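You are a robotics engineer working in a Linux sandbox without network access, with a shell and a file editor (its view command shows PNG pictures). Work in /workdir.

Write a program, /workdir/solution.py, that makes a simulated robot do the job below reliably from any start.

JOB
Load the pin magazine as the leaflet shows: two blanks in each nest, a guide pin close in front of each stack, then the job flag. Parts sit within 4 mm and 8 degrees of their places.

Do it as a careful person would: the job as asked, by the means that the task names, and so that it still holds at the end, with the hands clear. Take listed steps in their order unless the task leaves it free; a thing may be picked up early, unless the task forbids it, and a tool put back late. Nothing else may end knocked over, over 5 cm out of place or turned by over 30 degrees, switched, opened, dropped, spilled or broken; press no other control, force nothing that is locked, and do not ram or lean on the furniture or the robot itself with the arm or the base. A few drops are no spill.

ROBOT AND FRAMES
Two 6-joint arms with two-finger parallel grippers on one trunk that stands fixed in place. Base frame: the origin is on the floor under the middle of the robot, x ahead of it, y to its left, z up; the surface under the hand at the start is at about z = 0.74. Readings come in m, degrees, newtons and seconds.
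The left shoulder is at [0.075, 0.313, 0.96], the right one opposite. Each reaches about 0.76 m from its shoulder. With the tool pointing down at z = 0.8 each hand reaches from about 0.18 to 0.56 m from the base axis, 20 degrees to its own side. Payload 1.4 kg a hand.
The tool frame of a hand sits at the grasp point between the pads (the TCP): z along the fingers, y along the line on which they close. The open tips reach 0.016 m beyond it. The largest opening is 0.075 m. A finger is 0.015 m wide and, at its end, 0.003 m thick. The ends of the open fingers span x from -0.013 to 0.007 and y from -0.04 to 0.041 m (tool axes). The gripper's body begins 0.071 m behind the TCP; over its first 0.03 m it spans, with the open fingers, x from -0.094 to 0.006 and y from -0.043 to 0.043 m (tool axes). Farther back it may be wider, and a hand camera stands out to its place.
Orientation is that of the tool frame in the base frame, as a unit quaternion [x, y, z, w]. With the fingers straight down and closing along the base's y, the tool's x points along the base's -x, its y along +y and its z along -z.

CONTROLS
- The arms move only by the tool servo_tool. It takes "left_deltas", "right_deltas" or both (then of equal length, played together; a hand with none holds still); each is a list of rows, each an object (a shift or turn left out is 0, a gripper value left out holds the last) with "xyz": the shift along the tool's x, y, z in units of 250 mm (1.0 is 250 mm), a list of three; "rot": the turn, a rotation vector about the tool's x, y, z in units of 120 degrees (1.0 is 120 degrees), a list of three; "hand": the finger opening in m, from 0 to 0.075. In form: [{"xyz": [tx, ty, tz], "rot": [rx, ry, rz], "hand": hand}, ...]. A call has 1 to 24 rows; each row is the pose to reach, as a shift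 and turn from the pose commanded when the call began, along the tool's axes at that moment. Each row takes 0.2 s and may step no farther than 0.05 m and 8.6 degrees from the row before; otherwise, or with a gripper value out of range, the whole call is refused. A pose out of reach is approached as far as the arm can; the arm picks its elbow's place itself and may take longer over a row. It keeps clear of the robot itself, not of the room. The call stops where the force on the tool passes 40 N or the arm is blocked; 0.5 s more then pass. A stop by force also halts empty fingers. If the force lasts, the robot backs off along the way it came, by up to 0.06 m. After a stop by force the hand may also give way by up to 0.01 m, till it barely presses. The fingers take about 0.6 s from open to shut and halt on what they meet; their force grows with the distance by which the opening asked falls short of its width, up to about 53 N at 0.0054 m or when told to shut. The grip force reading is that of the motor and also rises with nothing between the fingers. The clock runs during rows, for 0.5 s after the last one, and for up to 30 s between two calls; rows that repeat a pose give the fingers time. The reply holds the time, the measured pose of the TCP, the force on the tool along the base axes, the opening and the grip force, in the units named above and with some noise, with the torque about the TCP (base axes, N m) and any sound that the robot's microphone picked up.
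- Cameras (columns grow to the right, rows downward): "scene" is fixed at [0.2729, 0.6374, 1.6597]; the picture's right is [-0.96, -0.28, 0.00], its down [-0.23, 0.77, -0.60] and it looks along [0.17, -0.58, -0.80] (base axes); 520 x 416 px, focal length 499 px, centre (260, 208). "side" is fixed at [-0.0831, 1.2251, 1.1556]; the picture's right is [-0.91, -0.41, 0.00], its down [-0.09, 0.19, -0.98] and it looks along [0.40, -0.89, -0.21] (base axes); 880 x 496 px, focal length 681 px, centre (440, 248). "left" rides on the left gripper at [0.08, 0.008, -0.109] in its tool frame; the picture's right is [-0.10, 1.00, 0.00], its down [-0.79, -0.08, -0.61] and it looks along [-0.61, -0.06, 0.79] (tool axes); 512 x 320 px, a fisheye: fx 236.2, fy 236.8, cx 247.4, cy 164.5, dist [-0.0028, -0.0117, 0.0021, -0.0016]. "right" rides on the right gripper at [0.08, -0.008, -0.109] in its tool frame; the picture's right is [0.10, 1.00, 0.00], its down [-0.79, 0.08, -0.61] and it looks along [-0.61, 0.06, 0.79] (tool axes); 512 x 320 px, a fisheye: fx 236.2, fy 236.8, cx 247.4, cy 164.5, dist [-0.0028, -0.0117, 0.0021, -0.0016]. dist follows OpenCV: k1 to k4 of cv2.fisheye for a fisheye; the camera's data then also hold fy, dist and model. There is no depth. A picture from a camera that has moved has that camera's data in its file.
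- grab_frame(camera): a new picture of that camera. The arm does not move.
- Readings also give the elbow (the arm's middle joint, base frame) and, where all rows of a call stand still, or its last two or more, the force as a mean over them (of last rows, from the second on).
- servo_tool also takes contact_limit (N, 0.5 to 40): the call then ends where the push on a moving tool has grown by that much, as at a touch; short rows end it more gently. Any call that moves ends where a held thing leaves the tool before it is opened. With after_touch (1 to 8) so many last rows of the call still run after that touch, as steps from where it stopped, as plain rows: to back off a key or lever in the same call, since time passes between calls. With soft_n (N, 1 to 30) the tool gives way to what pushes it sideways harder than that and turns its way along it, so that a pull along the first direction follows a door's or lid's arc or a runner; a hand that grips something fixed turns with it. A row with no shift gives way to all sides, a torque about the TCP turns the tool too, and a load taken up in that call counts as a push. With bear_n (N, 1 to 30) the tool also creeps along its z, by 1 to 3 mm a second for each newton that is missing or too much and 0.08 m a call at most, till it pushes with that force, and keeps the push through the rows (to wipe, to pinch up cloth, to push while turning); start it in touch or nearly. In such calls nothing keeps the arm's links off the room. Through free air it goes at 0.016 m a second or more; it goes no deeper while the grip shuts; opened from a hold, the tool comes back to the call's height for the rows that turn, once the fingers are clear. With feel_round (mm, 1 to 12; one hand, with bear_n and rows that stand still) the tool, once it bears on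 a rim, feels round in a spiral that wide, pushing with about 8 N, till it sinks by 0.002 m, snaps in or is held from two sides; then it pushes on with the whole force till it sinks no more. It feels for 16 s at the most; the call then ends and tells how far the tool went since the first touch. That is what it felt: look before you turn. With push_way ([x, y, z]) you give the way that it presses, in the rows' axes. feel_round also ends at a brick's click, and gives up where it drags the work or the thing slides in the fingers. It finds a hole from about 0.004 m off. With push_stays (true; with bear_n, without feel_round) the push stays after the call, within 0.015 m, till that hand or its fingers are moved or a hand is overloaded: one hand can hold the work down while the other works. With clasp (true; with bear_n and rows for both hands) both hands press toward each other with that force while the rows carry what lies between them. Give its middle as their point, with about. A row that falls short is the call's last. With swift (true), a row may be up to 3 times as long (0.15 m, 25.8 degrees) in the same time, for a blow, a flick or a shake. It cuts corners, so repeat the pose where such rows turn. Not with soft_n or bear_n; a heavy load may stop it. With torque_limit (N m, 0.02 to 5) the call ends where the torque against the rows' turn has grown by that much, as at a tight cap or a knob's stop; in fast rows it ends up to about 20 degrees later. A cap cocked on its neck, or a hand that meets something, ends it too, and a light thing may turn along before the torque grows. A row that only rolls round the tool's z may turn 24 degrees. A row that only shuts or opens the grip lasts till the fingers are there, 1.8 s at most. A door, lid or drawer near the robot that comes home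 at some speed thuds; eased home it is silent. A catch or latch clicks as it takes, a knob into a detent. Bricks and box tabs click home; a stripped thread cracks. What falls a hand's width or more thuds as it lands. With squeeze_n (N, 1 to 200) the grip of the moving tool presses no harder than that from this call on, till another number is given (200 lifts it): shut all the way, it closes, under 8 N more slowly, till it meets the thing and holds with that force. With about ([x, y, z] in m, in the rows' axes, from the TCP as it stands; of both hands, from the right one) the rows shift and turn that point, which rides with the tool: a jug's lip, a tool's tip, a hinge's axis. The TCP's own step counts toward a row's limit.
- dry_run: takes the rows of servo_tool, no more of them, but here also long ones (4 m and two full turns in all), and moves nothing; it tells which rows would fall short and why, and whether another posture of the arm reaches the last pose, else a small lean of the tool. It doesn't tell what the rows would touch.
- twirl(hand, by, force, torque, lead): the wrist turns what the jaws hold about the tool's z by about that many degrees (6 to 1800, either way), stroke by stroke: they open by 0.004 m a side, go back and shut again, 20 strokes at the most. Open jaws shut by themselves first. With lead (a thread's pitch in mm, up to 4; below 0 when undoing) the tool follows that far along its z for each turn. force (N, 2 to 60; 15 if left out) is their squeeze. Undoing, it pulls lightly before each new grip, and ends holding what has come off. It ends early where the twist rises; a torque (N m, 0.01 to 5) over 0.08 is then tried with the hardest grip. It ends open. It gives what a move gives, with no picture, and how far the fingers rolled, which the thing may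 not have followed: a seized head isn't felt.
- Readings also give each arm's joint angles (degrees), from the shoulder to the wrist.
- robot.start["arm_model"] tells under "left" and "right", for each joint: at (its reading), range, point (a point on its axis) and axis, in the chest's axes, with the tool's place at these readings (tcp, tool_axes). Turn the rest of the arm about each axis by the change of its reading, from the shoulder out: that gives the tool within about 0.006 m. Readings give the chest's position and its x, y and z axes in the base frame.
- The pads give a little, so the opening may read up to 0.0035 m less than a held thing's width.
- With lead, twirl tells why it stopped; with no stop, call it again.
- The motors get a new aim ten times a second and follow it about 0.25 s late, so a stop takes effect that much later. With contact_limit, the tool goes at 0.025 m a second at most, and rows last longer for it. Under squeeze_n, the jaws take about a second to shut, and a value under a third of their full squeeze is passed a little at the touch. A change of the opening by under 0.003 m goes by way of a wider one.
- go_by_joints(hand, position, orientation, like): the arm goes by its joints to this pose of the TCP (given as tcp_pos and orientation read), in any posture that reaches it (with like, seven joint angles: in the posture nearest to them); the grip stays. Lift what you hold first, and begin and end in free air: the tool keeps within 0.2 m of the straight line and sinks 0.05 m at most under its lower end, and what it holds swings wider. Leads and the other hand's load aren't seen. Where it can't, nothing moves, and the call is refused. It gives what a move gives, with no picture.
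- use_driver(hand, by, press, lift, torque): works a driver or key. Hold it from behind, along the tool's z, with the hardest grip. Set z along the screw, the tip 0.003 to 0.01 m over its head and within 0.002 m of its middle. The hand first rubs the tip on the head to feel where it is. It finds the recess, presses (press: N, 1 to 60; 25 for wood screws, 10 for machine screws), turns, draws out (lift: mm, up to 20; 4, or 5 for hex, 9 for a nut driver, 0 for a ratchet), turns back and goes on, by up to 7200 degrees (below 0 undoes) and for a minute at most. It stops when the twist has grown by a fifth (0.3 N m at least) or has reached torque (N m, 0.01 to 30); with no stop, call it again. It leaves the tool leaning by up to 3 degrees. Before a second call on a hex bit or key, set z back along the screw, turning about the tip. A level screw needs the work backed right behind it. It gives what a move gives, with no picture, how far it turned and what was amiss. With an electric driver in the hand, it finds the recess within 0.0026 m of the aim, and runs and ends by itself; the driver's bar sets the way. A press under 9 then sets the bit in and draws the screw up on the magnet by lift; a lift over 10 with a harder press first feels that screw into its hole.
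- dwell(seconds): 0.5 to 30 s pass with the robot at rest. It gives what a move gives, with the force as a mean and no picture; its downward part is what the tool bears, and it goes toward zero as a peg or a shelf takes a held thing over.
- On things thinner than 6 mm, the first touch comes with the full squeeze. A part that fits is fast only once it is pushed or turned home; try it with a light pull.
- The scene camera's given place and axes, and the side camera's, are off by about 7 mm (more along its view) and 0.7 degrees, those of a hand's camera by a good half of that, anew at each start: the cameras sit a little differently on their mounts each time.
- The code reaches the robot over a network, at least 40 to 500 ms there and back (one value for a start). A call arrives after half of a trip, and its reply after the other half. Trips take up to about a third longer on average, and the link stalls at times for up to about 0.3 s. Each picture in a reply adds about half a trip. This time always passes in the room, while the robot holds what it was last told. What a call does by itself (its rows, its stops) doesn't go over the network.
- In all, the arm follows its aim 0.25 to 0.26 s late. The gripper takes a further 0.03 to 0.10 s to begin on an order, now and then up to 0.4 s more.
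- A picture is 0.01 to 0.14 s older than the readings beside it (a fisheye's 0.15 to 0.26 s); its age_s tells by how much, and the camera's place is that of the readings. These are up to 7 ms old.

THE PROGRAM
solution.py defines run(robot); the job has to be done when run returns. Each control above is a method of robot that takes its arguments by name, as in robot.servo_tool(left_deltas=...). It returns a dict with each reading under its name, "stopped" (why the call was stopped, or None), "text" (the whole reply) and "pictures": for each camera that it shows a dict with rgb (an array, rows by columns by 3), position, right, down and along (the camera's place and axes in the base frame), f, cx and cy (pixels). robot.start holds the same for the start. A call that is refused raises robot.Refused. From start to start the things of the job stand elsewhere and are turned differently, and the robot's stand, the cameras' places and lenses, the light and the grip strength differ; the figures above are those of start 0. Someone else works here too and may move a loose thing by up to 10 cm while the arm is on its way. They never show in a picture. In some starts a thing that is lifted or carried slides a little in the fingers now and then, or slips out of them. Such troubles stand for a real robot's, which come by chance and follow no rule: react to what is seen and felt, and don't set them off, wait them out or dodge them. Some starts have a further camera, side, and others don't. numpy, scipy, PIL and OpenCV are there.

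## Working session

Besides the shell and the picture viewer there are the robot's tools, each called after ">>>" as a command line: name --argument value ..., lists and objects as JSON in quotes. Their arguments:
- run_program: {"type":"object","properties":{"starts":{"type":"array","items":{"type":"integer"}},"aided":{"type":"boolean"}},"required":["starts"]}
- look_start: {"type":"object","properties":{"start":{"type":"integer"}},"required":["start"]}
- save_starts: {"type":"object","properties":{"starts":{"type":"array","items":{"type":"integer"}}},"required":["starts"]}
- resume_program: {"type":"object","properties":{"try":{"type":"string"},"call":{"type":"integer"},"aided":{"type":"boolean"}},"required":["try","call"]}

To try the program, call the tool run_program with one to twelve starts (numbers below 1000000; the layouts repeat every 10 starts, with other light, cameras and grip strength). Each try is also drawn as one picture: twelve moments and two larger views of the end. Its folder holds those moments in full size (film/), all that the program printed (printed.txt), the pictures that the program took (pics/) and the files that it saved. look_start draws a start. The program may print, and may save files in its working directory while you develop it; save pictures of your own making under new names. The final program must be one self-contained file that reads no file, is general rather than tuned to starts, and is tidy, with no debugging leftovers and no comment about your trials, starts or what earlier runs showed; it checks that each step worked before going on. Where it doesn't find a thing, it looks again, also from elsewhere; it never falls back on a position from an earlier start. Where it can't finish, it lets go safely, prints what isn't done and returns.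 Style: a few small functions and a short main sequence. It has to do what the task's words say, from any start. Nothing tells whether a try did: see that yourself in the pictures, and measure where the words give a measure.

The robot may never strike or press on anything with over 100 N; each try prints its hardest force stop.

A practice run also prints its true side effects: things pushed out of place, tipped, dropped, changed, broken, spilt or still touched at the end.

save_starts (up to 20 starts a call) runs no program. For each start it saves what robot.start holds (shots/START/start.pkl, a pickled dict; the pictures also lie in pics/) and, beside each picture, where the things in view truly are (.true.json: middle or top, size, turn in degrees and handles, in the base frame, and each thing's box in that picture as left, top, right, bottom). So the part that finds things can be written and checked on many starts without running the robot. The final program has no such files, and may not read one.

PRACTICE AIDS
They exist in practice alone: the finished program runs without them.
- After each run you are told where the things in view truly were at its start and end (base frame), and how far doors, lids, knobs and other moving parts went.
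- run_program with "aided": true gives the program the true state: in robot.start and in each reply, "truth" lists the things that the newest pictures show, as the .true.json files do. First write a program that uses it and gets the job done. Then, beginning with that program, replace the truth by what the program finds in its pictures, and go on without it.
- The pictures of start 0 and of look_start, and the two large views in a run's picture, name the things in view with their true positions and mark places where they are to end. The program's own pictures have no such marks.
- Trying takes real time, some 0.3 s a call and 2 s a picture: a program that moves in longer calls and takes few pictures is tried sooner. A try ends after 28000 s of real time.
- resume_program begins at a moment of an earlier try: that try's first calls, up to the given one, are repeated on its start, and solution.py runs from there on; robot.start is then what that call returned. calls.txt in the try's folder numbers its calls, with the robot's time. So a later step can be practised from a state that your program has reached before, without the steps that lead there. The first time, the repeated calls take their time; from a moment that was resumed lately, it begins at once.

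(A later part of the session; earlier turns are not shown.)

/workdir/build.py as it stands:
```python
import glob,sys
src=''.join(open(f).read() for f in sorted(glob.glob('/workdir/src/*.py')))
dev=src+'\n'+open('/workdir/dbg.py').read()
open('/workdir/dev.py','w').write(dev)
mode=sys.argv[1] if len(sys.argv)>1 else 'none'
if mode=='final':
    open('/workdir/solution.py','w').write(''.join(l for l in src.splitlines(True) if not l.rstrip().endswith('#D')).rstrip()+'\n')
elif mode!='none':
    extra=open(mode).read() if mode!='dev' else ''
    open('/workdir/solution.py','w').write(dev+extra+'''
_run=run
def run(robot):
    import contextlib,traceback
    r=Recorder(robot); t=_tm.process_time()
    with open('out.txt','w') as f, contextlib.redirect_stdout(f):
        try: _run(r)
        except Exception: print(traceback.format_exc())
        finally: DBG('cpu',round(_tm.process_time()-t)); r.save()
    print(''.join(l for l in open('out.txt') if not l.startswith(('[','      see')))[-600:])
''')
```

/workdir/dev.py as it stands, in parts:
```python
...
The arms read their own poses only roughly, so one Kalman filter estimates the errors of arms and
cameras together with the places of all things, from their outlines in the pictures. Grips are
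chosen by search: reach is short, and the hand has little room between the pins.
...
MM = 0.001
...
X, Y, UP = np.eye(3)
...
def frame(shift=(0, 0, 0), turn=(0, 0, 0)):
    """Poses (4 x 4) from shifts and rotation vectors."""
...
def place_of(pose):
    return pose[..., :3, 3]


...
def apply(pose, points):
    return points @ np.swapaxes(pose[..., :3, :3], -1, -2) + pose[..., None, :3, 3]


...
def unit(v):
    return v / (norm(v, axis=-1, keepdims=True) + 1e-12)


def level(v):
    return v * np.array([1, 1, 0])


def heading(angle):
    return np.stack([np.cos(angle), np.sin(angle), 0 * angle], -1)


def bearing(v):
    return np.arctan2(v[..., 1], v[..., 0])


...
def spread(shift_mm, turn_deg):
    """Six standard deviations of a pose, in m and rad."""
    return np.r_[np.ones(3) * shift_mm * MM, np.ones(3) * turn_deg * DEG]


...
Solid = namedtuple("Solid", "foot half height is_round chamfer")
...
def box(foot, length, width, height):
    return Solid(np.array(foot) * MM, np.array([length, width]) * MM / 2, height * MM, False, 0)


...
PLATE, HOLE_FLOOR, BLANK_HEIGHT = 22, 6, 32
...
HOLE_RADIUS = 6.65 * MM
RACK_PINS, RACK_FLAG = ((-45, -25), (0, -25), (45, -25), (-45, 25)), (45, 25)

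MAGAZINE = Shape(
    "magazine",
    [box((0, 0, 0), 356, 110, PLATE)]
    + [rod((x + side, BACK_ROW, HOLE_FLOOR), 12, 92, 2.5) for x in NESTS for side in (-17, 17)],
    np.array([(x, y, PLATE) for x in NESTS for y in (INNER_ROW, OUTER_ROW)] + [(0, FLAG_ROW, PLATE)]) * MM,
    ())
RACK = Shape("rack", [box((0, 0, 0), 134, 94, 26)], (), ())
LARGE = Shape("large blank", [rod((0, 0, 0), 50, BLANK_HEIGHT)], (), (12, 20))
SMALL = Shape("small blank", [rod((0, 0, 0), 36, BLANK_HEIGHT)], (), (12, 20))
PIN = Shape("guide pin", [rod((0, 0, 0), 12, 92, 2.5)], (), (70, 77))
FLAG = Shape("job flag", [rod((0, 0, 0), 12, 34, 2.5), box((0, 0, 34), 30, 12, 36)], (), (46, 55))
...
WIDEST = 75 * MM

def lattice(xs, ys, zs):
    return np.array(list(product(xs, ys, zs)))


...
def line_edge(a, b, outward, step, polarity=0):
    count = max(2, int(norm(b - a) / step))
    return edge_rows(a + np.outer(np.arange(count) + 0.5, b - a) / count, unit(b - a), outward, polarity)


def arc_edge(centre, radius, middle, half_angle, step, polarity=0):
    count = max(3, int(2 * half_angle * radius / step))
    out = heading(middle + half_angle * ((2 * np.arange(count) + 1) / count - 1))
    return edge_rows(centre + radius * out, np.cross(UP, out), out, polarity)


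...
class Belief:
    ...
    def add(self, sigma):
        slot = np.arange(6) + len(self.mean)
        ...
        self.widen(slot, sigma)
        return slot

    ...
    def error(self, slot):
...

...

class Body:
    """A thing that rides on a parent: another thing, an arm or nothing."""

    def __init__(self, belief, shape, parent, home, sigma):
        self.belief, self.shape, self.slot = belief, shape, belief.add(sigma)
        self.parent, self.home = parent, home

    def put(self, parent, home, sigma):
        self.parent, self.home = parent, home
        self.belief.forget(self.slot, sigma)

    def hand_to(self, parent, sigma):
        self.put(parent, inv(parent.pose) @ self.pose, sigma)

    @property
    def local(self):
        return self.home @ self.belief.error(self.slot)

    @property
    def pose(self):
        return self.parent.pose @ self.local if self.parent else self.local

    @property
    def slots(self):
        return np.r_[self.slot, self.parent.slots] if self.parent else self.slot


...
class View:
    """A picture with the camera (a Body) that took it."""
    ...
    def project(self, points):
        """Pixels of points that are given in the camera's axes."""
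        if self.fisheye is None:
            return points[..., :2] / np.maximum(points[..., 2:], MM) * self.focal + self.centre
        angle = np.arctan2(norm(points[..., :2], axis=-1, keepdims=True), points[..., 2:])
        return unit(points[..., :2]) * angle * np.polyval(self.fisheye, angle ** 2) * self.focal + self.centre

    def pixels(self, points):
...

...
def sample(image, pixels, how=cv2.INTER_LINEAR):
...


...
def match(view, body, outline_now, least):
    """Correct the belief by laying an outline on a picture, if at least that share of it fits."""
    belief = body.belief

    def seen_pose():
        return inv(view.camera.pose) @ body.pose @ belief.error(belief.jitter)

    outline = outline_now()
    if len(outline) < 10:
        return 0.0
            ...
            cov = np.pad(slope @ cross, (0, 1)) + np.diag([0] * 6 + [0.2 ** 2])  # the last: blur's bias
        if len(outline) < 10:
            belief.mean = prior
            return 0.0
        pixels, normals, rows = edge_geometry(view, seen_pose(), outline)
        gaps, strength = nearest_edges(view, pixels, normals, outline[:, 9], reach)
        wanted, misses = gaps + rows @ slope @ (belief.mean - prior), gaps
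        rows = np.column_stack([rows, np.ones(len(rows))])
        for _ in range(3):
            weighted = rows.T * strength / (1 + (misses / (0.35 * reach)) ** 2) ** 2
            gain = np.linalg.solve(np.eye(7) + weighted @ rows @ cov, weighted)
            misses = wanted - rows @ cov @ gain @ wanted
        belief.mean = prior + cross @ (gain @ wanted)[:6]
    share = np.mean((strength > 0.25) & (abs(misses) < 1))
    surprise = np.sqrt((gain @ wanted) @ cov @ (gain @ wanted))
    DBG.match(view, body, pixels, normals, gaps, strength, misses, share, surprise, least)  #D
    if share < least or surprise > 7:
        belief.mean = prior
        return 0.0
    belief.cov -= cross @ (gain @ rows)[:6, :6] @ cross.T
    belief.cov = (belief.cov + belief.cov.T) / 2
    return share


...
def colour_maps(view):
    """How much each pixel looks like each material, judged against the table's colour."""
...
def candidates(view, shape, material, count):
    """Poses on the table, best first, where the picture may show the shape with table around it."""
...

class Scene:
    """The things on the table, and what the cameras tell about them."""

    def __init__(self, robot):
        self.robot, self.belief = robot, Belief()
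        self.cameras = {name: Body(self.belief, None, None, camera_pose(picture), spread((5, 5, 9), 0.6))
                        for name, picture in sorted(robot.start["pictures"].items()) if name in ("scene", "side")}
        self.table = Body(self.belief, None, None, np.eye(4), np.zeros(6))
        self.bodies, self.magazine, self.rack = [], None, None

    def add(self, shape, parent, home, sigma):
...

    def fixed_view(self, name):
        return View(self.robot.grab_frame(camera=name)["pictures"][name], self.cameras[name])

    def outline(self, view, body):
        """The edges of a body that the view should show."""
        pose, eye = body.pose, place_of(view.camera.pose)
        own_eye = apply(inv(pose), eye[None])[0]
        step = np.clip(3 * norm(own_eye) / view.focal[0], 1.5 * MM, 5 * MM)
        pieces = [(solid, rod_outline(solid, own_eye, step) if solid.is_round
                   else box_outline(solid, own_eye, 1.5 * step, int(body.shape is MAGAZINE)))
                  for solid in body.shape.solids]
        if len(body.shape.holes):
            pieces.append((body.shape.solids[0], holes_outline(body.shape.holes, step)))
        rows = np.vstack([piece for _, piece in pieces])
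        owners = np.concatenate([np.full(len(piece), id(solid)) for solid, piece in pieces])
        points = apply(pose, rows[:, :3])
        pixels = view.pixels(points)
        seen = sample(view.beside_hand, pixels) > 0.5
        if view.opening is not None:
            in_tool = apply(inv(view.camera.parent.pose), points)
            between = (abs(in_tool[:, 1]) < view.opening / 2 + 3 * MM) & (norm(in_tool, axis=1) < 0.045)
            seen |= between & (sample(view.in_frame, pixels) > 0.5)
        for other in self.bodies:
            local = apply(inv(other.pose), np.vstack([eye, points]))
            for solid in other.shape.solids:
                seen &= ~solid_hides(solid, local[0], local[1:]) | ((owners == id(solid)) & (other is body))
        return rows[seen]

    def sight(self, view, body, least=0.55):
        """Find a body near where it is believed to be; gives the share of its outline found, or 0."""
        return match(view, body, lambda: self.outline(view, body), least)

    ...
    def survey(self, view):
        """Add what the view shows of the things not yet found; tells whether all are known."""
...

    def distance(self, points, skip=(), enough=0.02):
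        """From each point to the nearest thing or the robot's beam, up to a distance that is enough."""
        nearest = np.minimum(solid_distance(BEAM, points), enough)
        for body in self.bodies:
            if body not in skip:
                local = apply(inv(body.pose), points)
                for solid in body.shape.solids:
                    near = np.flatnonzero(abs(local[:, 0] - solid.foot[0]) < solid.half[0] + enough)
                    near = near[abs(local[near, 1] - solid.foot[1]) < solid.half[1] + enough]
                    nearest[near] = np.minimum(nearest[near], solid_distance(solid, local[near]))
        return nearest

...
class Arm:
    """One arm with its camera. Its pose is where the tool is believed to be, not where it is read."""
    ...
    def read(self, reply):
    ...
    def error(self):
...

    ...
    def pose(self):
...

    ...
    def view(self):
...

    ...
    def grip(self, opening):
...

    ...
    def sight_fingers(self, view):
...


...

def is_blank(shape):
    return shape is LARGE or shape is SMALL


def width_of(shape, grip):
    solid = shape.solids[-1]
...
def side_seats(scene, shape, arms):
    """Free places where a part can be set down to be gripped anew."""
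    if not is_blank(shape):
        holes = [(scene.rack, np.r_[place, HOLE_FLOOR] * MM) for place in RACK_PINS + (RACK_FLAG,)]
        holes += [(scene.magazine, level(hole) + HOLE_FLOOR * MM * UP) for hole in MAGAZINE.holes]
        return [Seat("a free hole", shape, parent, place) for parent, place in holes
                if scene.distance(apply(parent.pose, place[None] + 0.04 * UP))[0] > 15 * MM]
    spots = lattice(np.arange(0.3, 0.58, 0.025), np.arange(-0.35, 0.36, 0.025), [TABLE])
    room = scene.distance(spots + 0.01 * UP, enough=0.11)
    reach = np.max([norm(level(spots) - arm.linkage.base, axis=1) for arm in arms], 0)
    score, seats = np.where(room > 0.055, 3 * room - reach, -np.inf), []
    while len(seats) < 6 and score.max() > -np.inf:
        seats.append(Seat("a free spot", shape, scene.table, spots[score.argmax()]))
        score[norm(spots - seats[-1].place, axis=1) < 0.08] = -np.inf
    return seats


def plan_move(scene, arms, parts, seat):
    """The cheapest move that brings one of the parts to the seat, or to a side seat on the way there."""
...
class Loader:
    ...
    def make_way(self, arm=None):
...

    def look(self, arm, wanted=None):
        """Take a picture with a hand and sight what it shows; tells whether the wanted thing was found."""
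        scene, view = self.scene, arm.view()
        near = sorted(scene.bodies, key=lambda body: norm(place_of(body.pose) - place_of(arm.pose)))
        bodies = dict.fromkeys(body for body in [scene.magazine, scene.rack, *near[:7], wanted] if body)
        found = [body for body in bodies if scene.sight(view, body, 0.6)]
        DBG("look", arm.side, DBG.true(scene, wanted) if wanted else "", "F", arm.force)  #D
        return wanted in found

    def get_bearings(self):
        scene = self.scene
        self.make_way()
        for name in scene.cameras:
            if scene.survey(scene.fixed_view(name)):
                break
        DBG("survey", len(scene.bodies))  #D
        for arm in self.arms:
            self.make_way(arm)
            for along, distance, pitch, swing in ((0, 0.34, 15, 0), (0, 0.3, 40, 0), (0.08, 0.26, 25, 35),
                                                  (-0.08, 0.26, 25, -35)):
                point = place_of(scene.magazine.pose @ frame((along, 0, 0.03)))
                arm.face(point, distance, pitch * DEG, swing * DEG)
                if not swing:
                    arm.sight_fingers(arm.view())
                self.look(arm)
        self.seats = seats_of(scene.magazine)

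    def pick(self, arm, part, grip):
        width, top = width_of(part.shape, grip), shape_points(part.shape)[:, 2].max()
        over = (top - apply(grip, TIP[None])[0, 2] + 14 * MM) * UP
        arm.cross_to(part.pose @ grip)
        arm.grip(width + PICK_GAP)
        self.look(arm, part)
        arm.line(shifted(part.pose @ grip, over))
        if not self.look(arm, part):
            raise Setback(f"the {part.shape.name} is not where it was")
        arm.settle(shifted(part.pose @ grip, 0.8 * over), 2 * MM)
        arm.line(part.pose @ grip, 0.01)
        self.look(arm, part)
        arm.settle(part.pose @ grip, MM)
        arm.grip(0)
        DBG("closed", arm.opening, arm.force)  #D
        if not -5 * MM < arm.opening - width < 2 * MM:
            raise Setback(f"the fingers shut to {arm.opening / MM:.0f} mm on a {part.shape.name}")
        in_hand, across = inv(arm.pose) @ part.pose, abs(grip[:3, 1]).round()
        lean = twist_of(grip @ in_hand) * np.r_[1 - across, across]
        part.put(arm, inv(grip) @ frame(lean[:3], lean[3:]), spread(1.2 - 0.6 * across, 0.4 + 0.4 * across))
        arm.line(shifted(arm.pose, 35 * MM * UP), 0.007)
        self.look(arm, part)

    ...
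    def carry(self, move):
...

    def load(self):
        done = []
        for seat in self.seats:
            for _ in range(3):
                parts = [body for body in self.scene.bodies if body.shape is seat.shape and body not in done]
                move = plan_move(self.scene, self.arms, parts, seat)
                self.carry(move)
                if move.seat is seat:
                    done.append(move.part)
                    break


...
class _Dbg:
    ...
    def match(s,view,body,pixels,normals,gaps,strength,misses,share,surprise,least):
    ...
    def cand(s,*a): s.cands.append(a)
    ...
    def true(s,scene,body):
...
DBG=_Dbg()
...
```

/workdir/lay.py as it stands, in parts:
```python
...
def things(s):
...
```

>>> run_program --starts '[6]' --aided true

```text
start 6: the program ran to its end; ended at 80 s after 35 calls; force stops 0; side effects: none; picture: runs/008_start6/film.png
truly, at the start (base frame, m): pin magazine middle [0.498, 0.033, 0.789], turned -108.0 degrees; large blank middle [0.392, -0.203, 0.756], turned -80.0 degrees; large blank middle [0.696, -0.389, 0.756], turned -85.0 degrees; small blank middle [0.49, -0.256, 0.756], turned -63.0 degrees; small blank middle [0.648, -0.209, 0.756], turned -56.0 degrees; small blank middle [0.579, -0.198, 0.756], turned -77.0 degrees; small blank middle [0.378, -0.277, 0.756], turned 77.0 degrees; large blank middle [0.677, -0.304, 0.756], turned 27.0 degrees; large blank middle [0.588, -0.343, 0.756], turned 13.0 degrees; guide pin middle [0.52, 0.412, 0.792], turned -98.0 degrees; guide pin middle [0.514, 0.367, 0.792], turned -98.0 degrees; guide pin middle [0.507, 0.323, 0.792], turned -98.0 degrees; guide pin middle [0.57, 0.404, 0.792], turned -98.0 degrees;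 job flag middle [0.557, 0.315, 0.781], turned -98.0 degrees; pin rack middle [0.538, 0.363, 0.753], turned -98.0 degrees
truly, at the end (base frame, m): pin magazine middle [0.498, 0.033, 0.789], turned -108.0 degrees; large blank middle [0.392, -0.203, 0.756], turned -80.0 degrees; large blank middle [0.696, -0.389, 0.756], turned -85.0 degrees; small blank middle [0.49, -0.256, 0.756], turned -63.0 degrees; small blank middle [0.648, -0.209, 0.756], turned -56.0 degrees; small blank middle [0.579, -0.198, 0.756], turned -77.0 degrees; small blank middle [0.378, -0.277, 0.756], turned 77.0 degrees; large blank middle [0.677, -0.304, 0.756], turned 27.0 degrees; large blank middle [0.588, -0.343, 0.756], turned 13.0 degrees; guide pin middle [0.52, 0.412, 0.792], turned -98.0 degrees; guide pin middle [0.514, 0.367, 0.792], turned -98.0 degrees; guide pin middle [0.507, 0.323, 0.792], turned -98.0 degrees; guide pin middle [0.57, 0.404, 0.792], turned -98.0 degrees; job flag middle [0.557, 0.315, 0.781], turned -98.0 degrees
Traceback (most recent call last):
  File "solution.py", line 1194, in run
    try: _run(r)
         ~~~~^^^
  File "solution.py", line 1134, in run
    loader.load()
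    ~~~~~~~~~~~^^
  File "solution.py", line 1125, in load
    self.carry(move)
    ~~~~~~~~~~^^^^^^
  File "solution.py", line 1116, in carry
    self.pick(move.arm, move.part, move.grip)
    ~~~~~~~~~^^^^^^^^^^^^^^^^^^^^^^^^^^^^^^^^
  File "solution.py", line 1066, in pick
    raise Setback(f"the {part.shape.name} is not where it was")
<run_path>.Setback: the large blank is not where it was
```

```bash
cd /workdir; cat > ov.py <<'E'
"overlay sheet: ov.py run first last [step] ; or ov.py run n1,n2,..."
import sys,glob,pickle,cv2,numpy as np
d=sorted(glob.glob(f'runs/*{sys.argv[1]}'))[-1]; start,log=pickle.load(open(d+'/rec.pkl','rb')); _,marks=pickle.load(open(d+'/dbg.pkl','rb'))
G=[i+1 for i,(n,k,a) in enumerate(log) if n=='grab_frame']
N=[min(G,key=lambda g:abs(g-int(x))) for x in sys.argv[2].split(',') if x] if ',' in sys.argv[2] else [g for g in G if int(sys.argv[2])<=g<=int(sys.argv[3])][::int(sys.argv[4]) if len(sys.argv)>4 else 1]
N=N[:12]; k=1 if len(N)>4 else 1.5 if len(N)>1 else 2.5; ims=[]; c=3 if len(N)>4 else 2 if len(N)>1 else 1
for n in N:
    cam,p=list(log[n-1][2]['pictures'].items())[0]
    im=cv2.resize(np.uint8(255*(p['rgb']/255)**.8),None,fx=k,fy=k,interpolation=cv2.INTER_CUBIC)
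    for px,good,ok in marks.get(n,[]):
        for u,g in zip(px,good):
            u=np.clip((u+.5)*k-.5,-9,9999).round().astype(int); cv2.rectangle(im,tuple(u),tuple(u+(k>1.4)),((0,255,0) if ok else (0,200,255)) if g else (255,0,0),-1)
    if cam in('left','right'): im=im[::-1,::-1].copy()
    else: im=cv2.resize(im,(int(512*k),int(320*k)),interpolation=cv2.INTER_AREA)
    cv2.putText(im,str(n),(5,25),0,.8,(255,0,0),2); ims.append(im)
ims+=[ims[0]*0]*(-len(ims)%c)
cv2.imwrite('v/a.png',np.vstack([np.hstack(ims[i:i+c]) for i in range(0,len(ims),c)])[:,:,::-1])
E
cat runs/008_start6/out.txt | head -40; python ov.py 008_start6 30 35
```

```text
      see ma0.46/1.8/435 ma0.86/1.0/433 ma!0.38/1.9/432 ma0.67/1.2/419 ma0.86/1.0/433 ra0.92/0.5/78 ra0.94/0.5/78 sm0.89/0.5/45 sm0.91/0.5/45 sm0.87/0.5/45 sm0.87/0.5/45 sm0.87/0.5/45 sm0.87/0.5/45 la0.91/0.4/58 la0.91/0.4/58 la0.93/0.4/58 la0.95/0.4/58 la0.98/0.5/58 la0.98/0.5/58 la0.95/0.6/55 la0.93/0.6/55 sm0.93/0.3/42 sm0.93/0.3/42
[3] survey 15
      see fi0.94/1.8/104 ma0.94/3.5/464 ra1.00/1.6/21 la0.93/1.7/57 jo0.73/1.0/26
[7] look left  F [-3.8  1.7 -1. ]
      see fi0.84/0.6/104 ma0.95/2.8/506 ra1.00/0.7/19 jo0.90/0.6/20 la0.88/1.2/58
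[10] look left  F [ 2.7 -0.8  1.4]
      see ma0.96/2.9/555 ra1.00/1.1/31 la0.91/2.0/77 sm0.91/1.4/47 sm0.94/1.4/52 sm0.96/0.4/24 la0.91/0.9/58
[12] look left  F [-2.5  5.  -0.4]
      see ma0.91/3.0/451
[14] look left  F [1.2 0.  0. ]
      see fi0.95/0.8/104 ma0.84/3.3/431 sm0.93/1.5/44 sm0.95/0.5/44
[19] look right  F [-3.2 -2.5 -1. ]
      see fi0.96/0.3/104 ma0.94/4.4/528 ra0.95/0.9/44 sm0.84/1.1/51 sm0.85/0.6/34
[22] look right  F [ 2.4  2.2 -0.2]
      see ma0.81/1.9/358 ra0.96/1.2/68 sm0.71/1.2/42 sm0.75/0.7/36
[24] look right  F [-3.1 -0.7 -1. ]
      see ma0.93/5.8/592 ra1.00/0.8/62 gu0.94/0.5/33 jo0.84/1.0/31 gu0.90/0.4/31 gu0.90/0.3/31 gu0.93/0.3/15
[26] look right  F [-1.5 -3.6 -0.6]
[26] MOVE the lower blank of nest 1 left 0.1 pitch 35 spin 0 tip [-1.6  0.  10.9] off [0. 0. 0.]
      see ma0.81/1.8/118 la0.76/1.3/84 sm0.78/1.6/68 sm0.95/1.0/60 sm0.96/0.7/52 la0.94/0.5/49 sm0.95/0.4/37
[33] look left est [257.1 -29.7  16. ] tilt 0.0 yaw 57 | est-true [-0.1 -1.8 -0. ] true tilt 0 yaw 28.0 F [-2.6  5.4 -0.1]
      see ma0.90/2.0/172 ra!0.07/0.2/29 la!0.60/0.6/136 sm0.65/1.0/63 sm0.64/0.6/45 sm0.86/1.7/59 la0.86/0.8/29 sm0.83/0.9/35
[35] look left est [257.1 -29.6  16. ] tilt 0.0 yaw 57 | est-true [-0.2 -1.7 -0. ] true tilt 0 yaw 28.0 F [0.2 0.5 0.5]
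Traceback (most recent call last):
  File "solution.py", line 1194, in run
    try: _run(r)
         ~~~~^^^
  File "solution.py", line 1134, in run
    loader.load()
    ~~~~~~~~~~~^^
  File "solution.py", line 1125, in load
    self.carry(move)
    ~~~~~~~~~~^^^^^^
  File "solution.py", line 1116, in carry
    self.pick(move.arm, move.part, move.grip)
    ~~~~~~~~~^^^^^^^^^^^^^^^^^^^^^^^^^^^^^^^^
  File "solution.py", line 1066, in pick
    raise Setback(f"the {part.shape.name} is not where it was")
<run_path>.Setback: the large blank is not where it was
```

View /workdir/v/a.png

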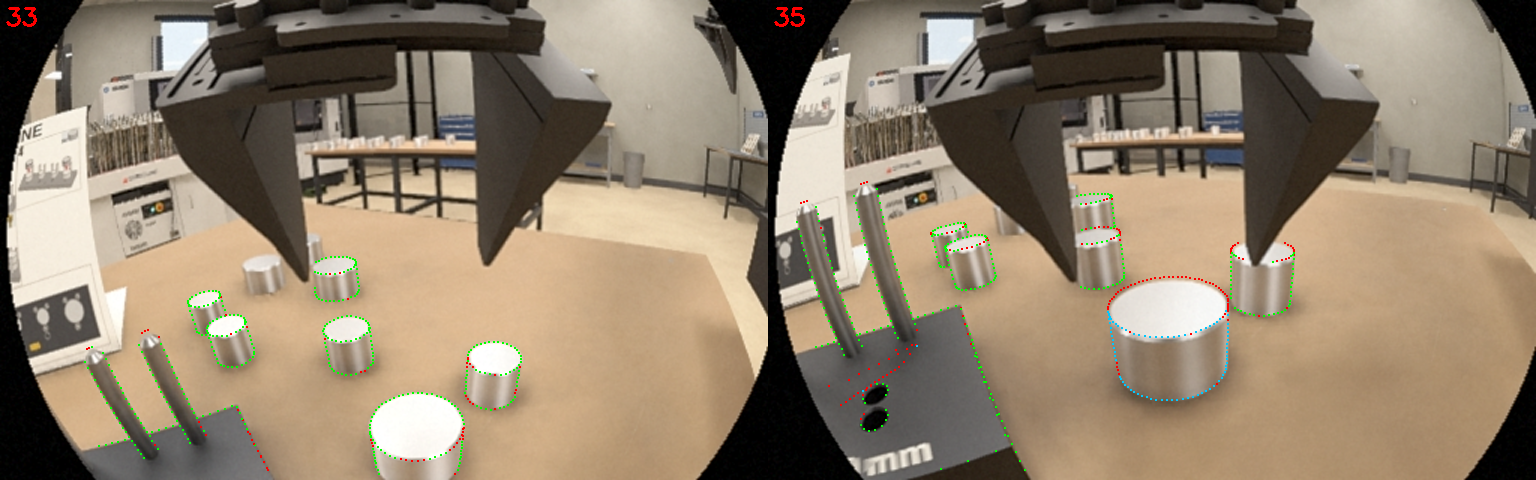

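```bash
cd /workdir && cat > zm.py <<'E'
"zm.py run n x0 y0 x1 y1 (in the flipped 512x320 picture) ..."
import sys,glob,pickle,cv2,numpy as np
d=sorted(glob.glob(f'runs/*{sys.argv[1]}'))[-1]; start,log=pickle.load(open(d+'/rec.pkl','rb')); _,marks=pickle.load(open(d+'/dbg.pkl','rb'))
A=np.array(sys.argv[2:],int).reshape(-1,5); ims=[]
for n,x0,y0,x1,y1 in A:
    cam,p=list(log[n-1][2]['pictures'].items())[0]; k=int(560/(y1-y0))
    im=cv2.resize(np.uint8(255*(p['rgb']/255)**.9),None,fx=k,fy=k,interpolation=cv2.INTER_CUBIC)
    for px,good,ok in marks.get(n,[]):
        for u,g in zip(px,good):
            u=np.clip((u+.5)*k-.5,-9,9999).round().astype(int); cv2.rectangle(im,tuple(u),tuple(u+1),((0,255,0) if ok else (0,200,255)) if g else (255,0,0),-1)
    if cam in('left','right'): im=im[::-1,::-1]
    im=im[y0*k:y1*k,x0*k:x1*k]; ims.append(np.pad(im,((0,560-len(im)),(0,4),(0,0))))
cv2.imwrite('v/a.png',np.hstack(ims)[:,:,::-1])
E
python zm.py 008_start6 35 215 175 320 275 35 15 110 85 170
```

```text
(no output)
```

View /workdir/v/a.png

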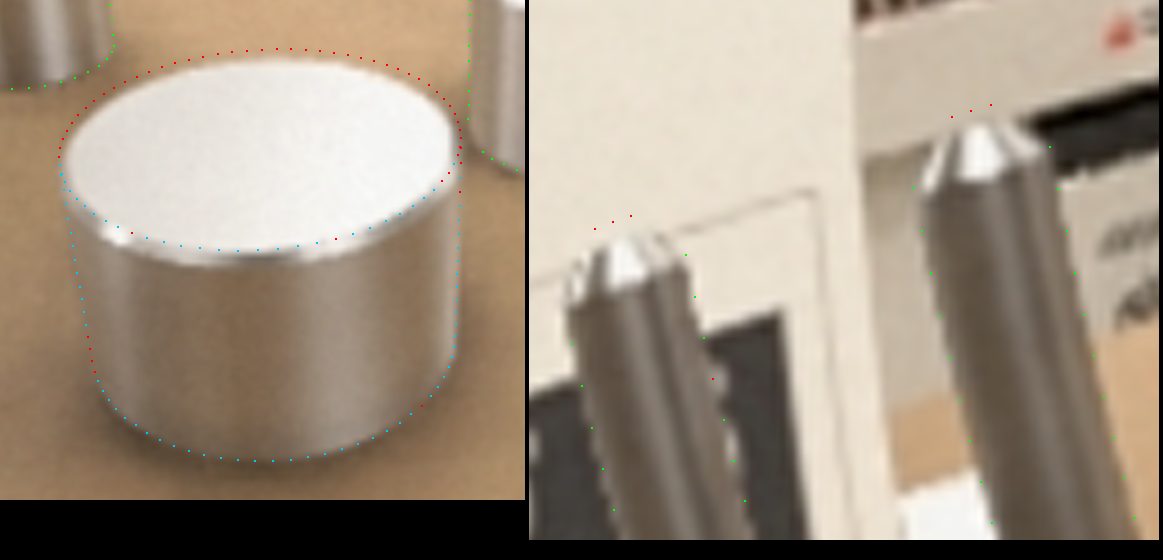

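```bash
cd /workdir && python - <<'E'
p='src/2_vision.py'; s=open(p).read()
s=s.replace("angle = np.arctan2(norm(points[..., :2], axis=-1, keepdims=True), points[..., 2:])","angle = np.minimum(np.arctan2(norm(points[..., :2], axis=-1, keepdims=True), points[..., 2:]), 1.6)")
open(p,'w').write(s)
E
python build.py; cat > tq.py <<'E'
from dev import *
import pickle,json,sys,time
class R:
    def grab_frame(s,camera): return s.cur
DBG.quiet=True; out=[]
for s in (6,11,13):
    r=R(); r.cur=r.start=pickle.load(open(f'runs/005_start{s}/start.pkl','rb')); sc=Scene(r)
    sc.survey(sc.fixed_view('scene'))
    A={k:Arm(sc,k) for k in('left','right')}
    for i,(side,g,last) in enumerate(pickle.load(open(f'runs/005_start{s}/log.pkl','rb'))):
        a=A[side]; a.read(last); r.cur=g; v=a.view()
        if i%22==0: a.sight_fingers(v)
        for b in sc.bodies:
            if sc.sight(v,b,.6) and i>3:
                out.append((g['pictures'][side],b.shape.name,inv(v.camera.pose)@b.pose@sc.belief.error(sc.belief.jitter)))
pickle.dump(out,open('seen.pkl','wb'))
E
python tq.py; cat > tq2.py <<'E'
from dev import *
import pickle
S=pickle.load(open('seen.pkl','rb')); rows=[]
for name,foots,z0,z1,hw,k in (('magazine',[s.foot for s in MAGAZINE.solids[1:]],76,96,10,10),('guide pin',[np.zeros(3)],76,96,10,10),('job flag',[np.zeros(3)],15,75,20,5)):
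    C=[]
    for p,n,T in S:
        if n!=name: continue
        for f in foots:
            e=inv(T)[:3,3]-f-(z1-5)*MM*UP; c=apply(T,(f+(z1-5)*MM*UP)[None])[0]
            if abs(c[1]/c[2])<.7 and abs(c[0]/c[2])<1.2 and c[2]>0: C.append((norm(e)*(1+3*abs(unit(e)[2]))+(name=='job flag')*abs(unit(e)[0]),p,T,f,e))
    C.sort(key=lambda c:c[0]); ims=[]
    for _,p,T,f,e in C[:9]:
        v=View(p,None); u=np.cross(UP,unit(level(e))) if name!='job flag' else X
        a,z=np.meshgrid(np.arange(-hw*k,hw*k)/k,np.arange(z1*k,z0*k,-1)/k)
        im=np.uint8(np.clip(sample(np.float32(p['rgb']),v.project(apply(T,f+(a[...,None]*u+z[...,None]*UP)*MM)),cv2.INTER_CUBIC),0,255))
        st=2 if k==10 else 5
        im[::st*k,::st*k]=(255,0,0); im[1::st*k,::st*k]=(255,0,0)
        cv2.putText(im,f"{np.degrees(np.arcsin(unit(e)[2])):.0f} {norm(e)*1e3:.0f}",(2,len(im)-5),0,.5,(0,255,0)); ims.append(im)
    rows.append(np.hstack(ims))
cv2.imwrite('v/a.png',np.vstack(rows)[:,:,::-1])
E
python tq2.py
```

```text
(no output)
```

View /workdir/v/a.png

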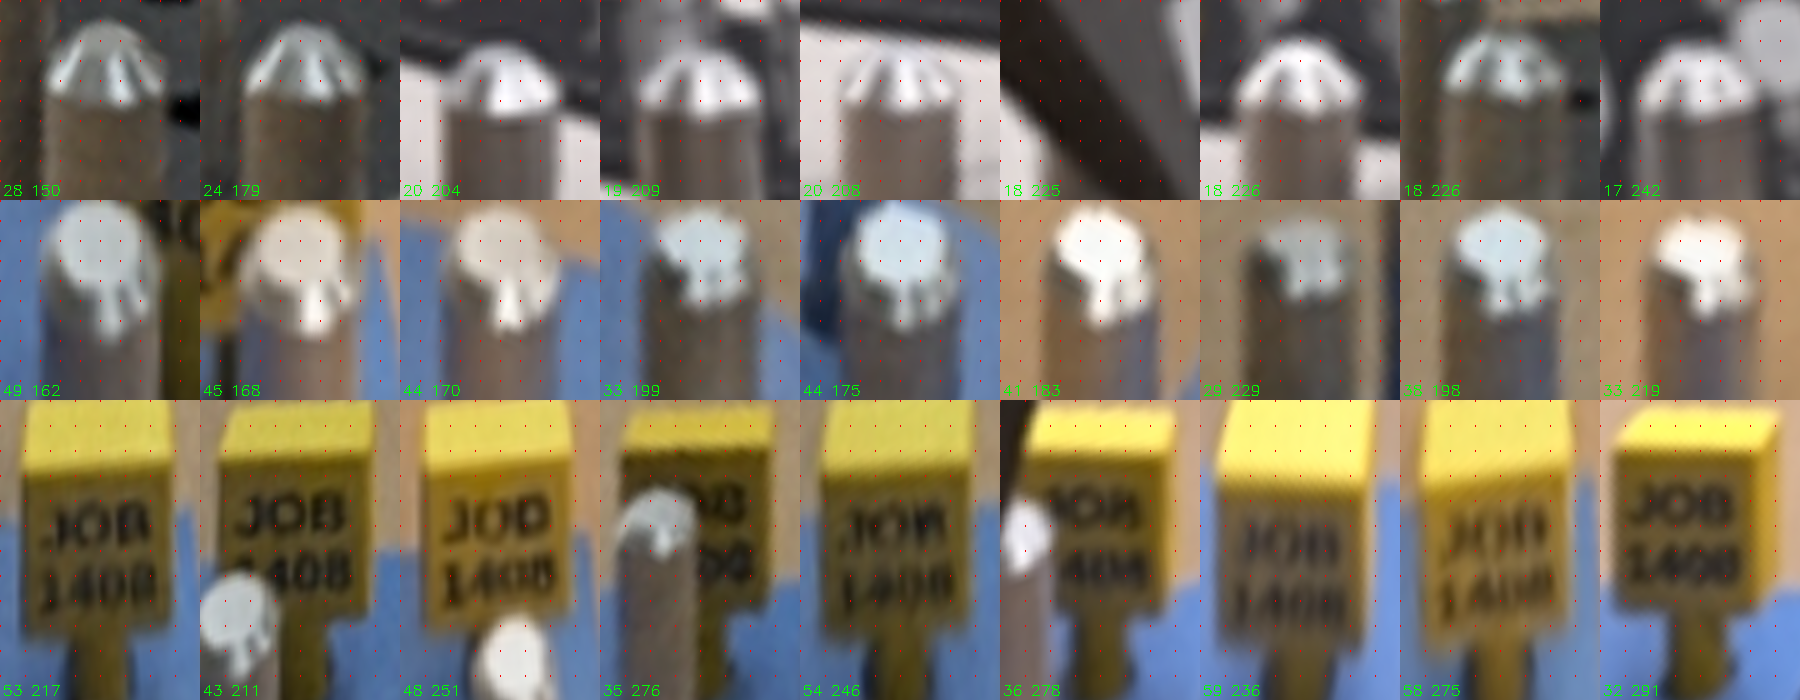

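```bash
cd /workdir && cat > ed.py <<'E'
def sub(f,*pairs):
    import glob
    p=glob.glob(f'/workdir/src/{f}_*.py')[0] if isinstance(f,int) else f
    s=open(p).read()
    for a,b in zip(pairs[::2],pairs[1::2]):
        if isinstance(a,tuple):
            assert s.count(a[0])==1,(a[0],s.count(a[0])); i=s.index(a[0]); j=s.index(a[1],i+1) if a[1] else len(s); s=s[:i]+b+s[j:]
        else:
            assert s.count(a)==1,(a,s.count(a)); s=s.replace(a,b)
    open(p,'w').write(s)
E
python - <<'E'
from ed import sub
sub(1,
'# An upright box or cylinder; foot is the middle of its underside.','# An upright box or cylinder; foot is the middle of its underside, chamfer a width and a depth.',
'height * MM, False, 0)','height * MM, False, None)',
('def rod(','\n\n\n# The magazine'),'''def rod(foot, diameter, height, chamfer):
    return Solid(np.array(foot) * MM, np.full(2, diameter * MM / 2), height * MM, True, np.array(chamfer) * MM)''',
'HOLE_FLOOR), 12, 92, 2.5)','HOLE_FLOOR), 12, 92, (4, 4))',
'50, BLANK_HEIGHT)','50, BLANK_HEIGHT, (1.2, 1.2))','36, BLANK_HEIGHT)','36, BLANK_HEIGHT, (1.2, 1.2))',
'12, 92, 2.5)','12, 92, (2, 4))','12, 34, 2.5), box((0, 0, 34), 30, 12, 36)','12, 36, (2, 4)), box((0, 0, 36), 30, 12, 34)',
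('def rod_outline','def box_outline'),'''def rod_outline(solid, eye, step):
    radius, (width, depth), to_eye = solid.half[0], solid.chamfer, eye - solid.foot
    near, facing = bearing(to_eye), np.arccos(min(radius / norm(to_eye[:2]), 0.95))
    rows = []
    for out in heading(near + np.array([-facing, facing])):
        foot = solid.foot + radius * out
        rows.append(line_edge(foot + depth * UP, foot + (solid.height - depth) * UP, out, step))
    for z, sign in ((0, -1), (solid.height, 1)):
        beyond = sign * (to_eye[2] - z)
        middle, half_angle = (near + np.pi, np.pi - facing) if beyond > 0 else (near, facing)
        rim = arc_edge(solid.foot + (z - sign * depth) * UP, radius, middle, 0.9 * half_angle, step)
        out = rim[:, 6:9]
        chamfer_seen = depth * (out @ to_eye - radius) + width * beyond > 0
        rim[:, :3] += (chamfer_seen != (beyond > 0))[:, None] * (sign * depth * UP - width * out)
        rim[:, 6:9] += sign * UP
        rows.append(rim)
    return np.vstack(rows)


''')
E
python build.py dev
```

```text
(no output)
```

>>> run_program --starts '[6]' --aided true

```text
start 6: the program ran to its end; ended at 82 s after 34 calls; force stops 0; side effects: none; picture: runs/009_start6/film.png
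truly, at the start (base frame, m): pin magazine middle [0.498, 0.033, 0.789], turned -108.0 degrees; large blank middle [0.392, -0.203, 0.756], turned -80.0 degrees; large blank middle [0.696, -0.389, 0.756], turned -85.0 degrees; small blank middle [0.49, -0.256, 0.756], turned -63.0 degrees; small blank middle [0.648, -0.209, 0.756], turned -56.0 degrees; small blank middle [0.579, -0.198, 0.756], turned -77.0 degrees; small blank middle [0.378, -0.277, 0.756], turned 77.0 degrees; large blank middle [0.677, -0.304, 0.756], turned 27.0 degrees; large blank middle [0.588, -0.343, 0.756], turned 13.0 degrees; guide pin middle [0.52, 0.412, 0.792], turned -98.0 degrees; guide pin middle [0.514, 0.367, 0.792], turned -98.0 degrees; guide pin middle [0.507, 0.323, 0.792], turned -98.0 degrees; guide pin middle [0.57, 0.404, 0.792], turned -98.0 degrees; job flag middle [0.557, 0.315, 0.781], turned -98.0 degrees; pin rack middle [0.538, 0.363, 0.753], turned -98.0 degrees
truly, at the end (base frame, m): pin magazine middle [0.498, 0.033, 0.789], turned -108.0 degrees; large blank middle [0.332, -0.127, 0.756], turned -79.0 degrees; large blank middle [0.696, -0.389, 0.756], turned -85.0 degrees; small blank middle [0.49, -0.256, 0.756], turned -63.0 degrees; small blank middle [0.648, -0.209, 0.756], turned -56.0 degrees; small blank middle [0.579, -0.198, 0.756], turned -77.0 degrees; small blank middle [0.378, -0.277, 0.756], turned 77.0 degrees; large blank middle [0.677, -0.304, 0.756], turned 27.0 degrees; large blank middle [0.588, -0.343, 0.756], turned 13.0 degrees; guide pin middle [0.52, 0.412, 0.792], turned -98.0 degrees; guide pin middle [0.514, 0.367, 0.792], turned -98.0 degrees; guide pin middle [0.507, 0.323, 0.792], turned -98.0 degrees; guide pin middle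 [0.57, 0.404, 0.792], turned -98.0 degrees; job flag middle [0.557, 0.315, 0.781], turned -98.0 degrees
Traceback (most recent call last):
  File "solution.py", line 1194, in run
    try: _run(r)
         ~~~~^^^
  File "solution.py", line 1134, in run
    loader.load()
    ~~~~~~~~~~~^^
  File "solution.py", line 1125, in load
    self.carry(move)
    ~~~~~~~~~~^^^^^^
  File "solution.py", line 1116, in carry
    self.pick(move.arm, move.part, move.grip)
    ~~~~~~~~~^^^^^^^^^^^^^^^^^^^^^^^^^^^^^^^^
  File "solution.py", line 1066, in pick
    raise Setback(f"the {part.shape.name} is not where it was")
<run_path>.Setback: the large blank is not where it was
```

```bash
cd /workdir && python - <<'E'
from ed import sub
sub(2,
('class Body:','    def put('),'''class Body:
    """A thing that rides on a parent: another thing, an arm or nothing."""

    def __init__(self, belief, shape, parent=None, home=np.eye(4), sigma=np.zeros(6)):
        self.belief, self.shape, self.slot = belief, shape, belief.add(sigma)
        self.parent, self.home, self.misses = parent, home, 0

''',
'''        self.parent, self.home = parent, home
        self.belief.forget''','''        self.parent, self.home, self.misses = parent, home, 0
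        self.belief.forget''',
'''    """Correct the belief by laying an outline on a picture, if at least that share of it fits."""''',
'''    """The share of an outline that fits the picture; from the least share on, it corrects the belief."""''',
('    if share < least or surprise > 7:','    belief.cov -= '),'''    share *= surprise < 8
    if share < least:
        belief.mean = prior
        return share
''',
('        self.table = Body(','    def fixed_view'),'''        self.table, self.magazine, self.rack = (Body(self.belief, shape) for shape in (None, MAGAZINE, RACK))
        self.things = [self.magazine, self.rack] + [Body(self.belief, shape) for shape in 4 * [LARGE, SMALL]]
        for shape, place in zip(4 * [PIN] + [FLAG], RACK_HOLES):
            self.things.append(Body(self.belief, shape, self.rack, frame(place), play_of(shape)))

    @property
    def missing(self):
        return [body for body in self.things if not body.parent]

    @property
    def bodies(self):
        missing = self.missing
        return [body for body in self.things if body.parent and body.parent not in missing]

''',
'''    def outline(self, view, body):
        """The edges of a body that the view should show."""''','''    def outline(self, view, body):
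        """The edges of a body that the view should show, and their share of all its edges."""''',
'        return rows[seen]\n','        return rows[seen], seen.mean()\n',
('    def sight(','    def distance('),'''    def sight(self, view, body, least=0.6):
        """Find a body near where it is believed to be; gives the share of its outline that fits."""
        return match(view, body, lambda: self.outline(view, body)[0], least)

    def adopt(self, view, body, guesses, least):
        """Move a body to the best fitting of some (parent, pose, sigma) guesses, if any fits."""
        belief, shares = self.belief, []
        for guess in guesses:
            before = belief.mean.copy(), belief.cov.copy(), body.parent, body.home, body.misses
            body.put(*guess)
            shares.append(self.sight(view, body, least))
            if shares[-1] == max(shares):
                best = belief.mean, belief.cov, body.parent, body.home, body.misses
            belief.mean, belief.cov, body.parent, body.home, body.misses = before
        if max(shares, default=0) >= least:
            belief.mean, belief.cov, body.parent, body.home, body.misses = best
        return max(shares, default=0) >= least

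    def track(self, view, body):
        """Sight a body that may have shifted a little; count a miss if it should show and does not."""
        edges, in_view = self.outline(view, body)
        if len(edges) < 14:
            return False
        share = self.sight(view, body, 0.8)
        loose = body.parent, body.local, looseness(body)
        found = (share >= 0.8 or in_view > 0.4 and self.adopt(view, body, [loose], max(share + 0.15, 0.7))
                 or share >= 0.6 and self.sight(view, body) >= 0.6)
        body.misses = 0 if found else body.misses + (in_view > 0.5 and share < 0.45)
        return found

    def find_magazine(self, view):
        guesses = [(self.table, pose @ frame(turn=half * np.pi * UP), spread((12, 12, 0), (0, 0, 2)))
                   for _, pose in candidates(view, MAGAZINE, "black", 2) for half in (0, 1)]
        self.adopt(view, self.magazine, guesses, 0.5)

    def find_rack(self, view):
        yellow = cv2.GaussianBlur(colour_maps(view)["yellow"], (0, 0), 2)
        head = RACK_HOLES[-1] + lattice((-10, 0, 10), [0], (42, 52, 67)) * MM
        guesses = []
        for _, pose in candidates(view, RACK, "blue", 2):
            ways = [pose, pose @ frame(turn=np.pi * UP)]
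            flags = [sample(yellow, view.pixels(apply(way, head))).mean() for way in ways]
            guesses.append((self.table, ways[np.argmax(flags)], spread((12, 12, 0), (0, 0, 4))))
        self.adopt(view, self.rack, guesses, 0.6)

    def find_blanks(self, view):
        found = [(score, shape, pose) for shape in (LARGE, SMALL) for score, pose in candidates(view, shape, "metal", 12)]
        for score, shape, pose in sorted(found, key=lambda item: -item[0]):
            DBG.cand(score, shape, pose)  #D
            wanted = [body for body in self.missing if body.shape is shape]
            if wanted and self.distance(place_of(pose[None]) + 0.01 * UP)[0] > 15 * MM:
                self.adopt(view, wanted[0], [(self.table, pose, spread((8, 8, 0), 0))], 0.75)

    def survey(self, view):
        """Look in a view for the things that are missing."""
        if not self.magazine.parent:
            self.find_magazine(view)
        if not self.rack.parent:
            self.find_rack(view)
        if self.missing:
            self.find_blanks(view)

''',
'class Scene:','''def play_of(shape):
    """How far a part may be off in a hole."""
    return spread((0.4, 0.4, 0), (0.5, 0.5, 3 * (shape is FLAG)))


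def looseness(body):
    """How far a body may have shifted unnoticed."""
    if not isinstance(body.parent, Body):
        across = abs(body.local[1, :3]).round()
        return spread(5 - 4.5 * across, 0.5 + 6 * across)
    if body.shape is PIN or body.shape is FLAG:
        return spread((1, 1, 4), (4, 4, 10 * (body.shape is FLAG)))
    return spread((5, 5, 0), (0, 0, 2 * (not is_blank(body.shape))))


class Scene:''')
sub(1,"RACK_PINS, RACK_FLAG = ((-45, -25), (0, -25), (45, -25), (-45, 25)), (45, 25)","RACK_HOLES = np.array([(x, y, HOLE_FLOOR) for x, y in ((-45, -25), (0, -25), (45, -25), (-45, 25), (45, 25))]) * MM",
'def lattice(','''def is_blank(shape):
    return shape is LARGE or shape is SMALL


def lattice(''')
sub(4,'''def is_blank(shape):
    return shape is LARGE or shape is SMALL


''','',"[(scene.rack, np.r_[place, HOLE_FLOOR] * MM) for place in RACK_PINS + (RACK_FLAG,)]","[(scene.rack, place) for place in RACK_HOLES]")
sub(5,("        bodies = dict.fromkeys","        for arm in self.arms:\n            self.make_way(arm)"),'''        bodies = dict.fromkeys([scene.magazine, scene.rack, wanted, *near[:7]])
        found = [body for body in bodies if body in near and scene.track(view, body)]
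        for body in near:
            if body.misses >= 2 and body.parent is scene.table:
                DBG("LOST", body.shape.name)  #D
                body.parent = None
        scene.survey(view)
        DBG("look", arm.side, DBG.true(scene, wanted) if wanted else "", "F", arm.force)  #D
        return wanted in found

    def search(self):
        scene = self.scene
        self.make_way()
        for name in scene.cameras:
            view = scene.fixed_view(name)
            for body in scene.bodies:
                scene.sight(view, body, 0.75)
            scene.survey(view)
        DBG("survey", len(scene.missing))  #D

    def get_bearings(self):
        scene = self.scene
        self.search()
''',
("            for _ in range(3):\n                parts","                if move.seat is seat"),'''            for _ in range(4):
                if self.scene.missing:
                    self.search()
                parts = [body for body in self.scene.bodies if body.shape is seat.shape and body not in done]
                move = plan_move(self.scene, self.arms, parts, seat)
                try:
                    self.carry(move)
                except Setback as setback:
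                    print(setback)
                    if move.arm.held:
                        raise
                    move.arm.grip(WIDEST)
                    continue
''',
'''        if not self.look(arm, part):
''','''        if not self.look(arm, part):
            part.parent = None
''')
E
python build.py dev
```

```text
(no output)
```

>>> run_program --starts '[6]' --aided true

```text
start 6: the program ran to its end; ended at 291 s after 173 calls; force stops 0; side effects: none; picture: runs/010_start6/film.png
truly, at the start (base frame, m): pin magazine middle [0.498, 0.033, 0.789], turned -108.0 degrees; large blank middle [0.392, -0.203, 0.756], turned -80.0 degrees; large blank middle [0.696, -0.389, 0.756], turned -85.0 degrees; small blank middle [0.49, -0.256, 0.756], turned -63.0 degrees; small blank middle [0.648, -0.209, 0.756], turned -56.0 degrees; small blank middle [0.579, -0.198, 0.756], turned -77.0 degrees; small blank middle [0.378, -0.277, 0.756], turned 77.0 degrees; large blank middle [0.677, -0.304, 0.756], turned 27.0 degrees; large blank middle [0.588, -0.343, 0.756], turned 13.0 degrees; guide pin middle [0.52, 0.412, 0.792], turned -98.0 degrees; guide pin middle [0.514, 0.367, 0.792], turned -98.0 degrees; guide pin middle [0.507, 0.323, 0.792], turned -98.0 degrees; guide pin middle [0.57, 0.404, 0.792], turned -98.0 degrees; job flag middle [0.557, 0.315, 0.781], turned -98.0 degrees; pin rack middle [0.538, 0.363, 0.753], turned -98.0 degrees
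truly, at the end (base frame, m): pin magazine middle [0.498, 0.033, 0.789], turned -108.0 degrees; large blank middle [0.548, 0.152, 0.78], turned -48.0 degrees; large blank middle [0.682, -0.381, 0.756], turned -85.0 degrees; small blank middle [0.504, -0.014, 0.78], turned -90.0 degrees; small blank middle [0.648, -0.209, 0.756], turned -56.0 degrees; small blank middle [0.579, -0.198, 0.756], turned -77.0 degrees; small blank middle [0.531, 0.067, 0.78], turned 119.0 degrees; large blank middle [0.677, -0.304, 0.756], turned 27.0 degrees; large blank middle [0.469, -0.092, 0.78], turned -2.0 degrees; guide pin middle [0.52, 0.412, 0.792], turned -98.0 degrees; guide pin middle [0.514, 0.367, 0.792], turned -98.0 degrees; guide pin middle [0.507, 0.323, 0.792], turned -98.0 degrees; guide pin middle [0.57, 0.404, 0.792], turned -98.0 degrees; job flag middle [0.557, 0.315, 0.781], turned -98.0 degrees
solution.py", line 874, in cross_to
    self.line(above)
    ~~~~~~~~~^^^^^^^
  File "solution.py", line 844, in line
    self.follow(np.array(path[1:]), free)
    ~~~~~~~~~~~^^^^^^^^^^^^^^^^^^^^^^^^^^
  File "solution.py", line 835, in follow
    self.send(aims[1:] + aims[-1:] * 2)
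    ~~~~~~~~~^^^^^^^^^^^^^^^^^^^^^^^^^^
  File "solution.py", line 824, in send
    raise Setback(f"the {self.side} arm stopped: {reply['stopped'] or 'out of reach'}")
<run_path>.Setback: the right arm stopped: stopped in row 8 (right hand): the held thing left the tool; the commanded pose is now the measured one
```

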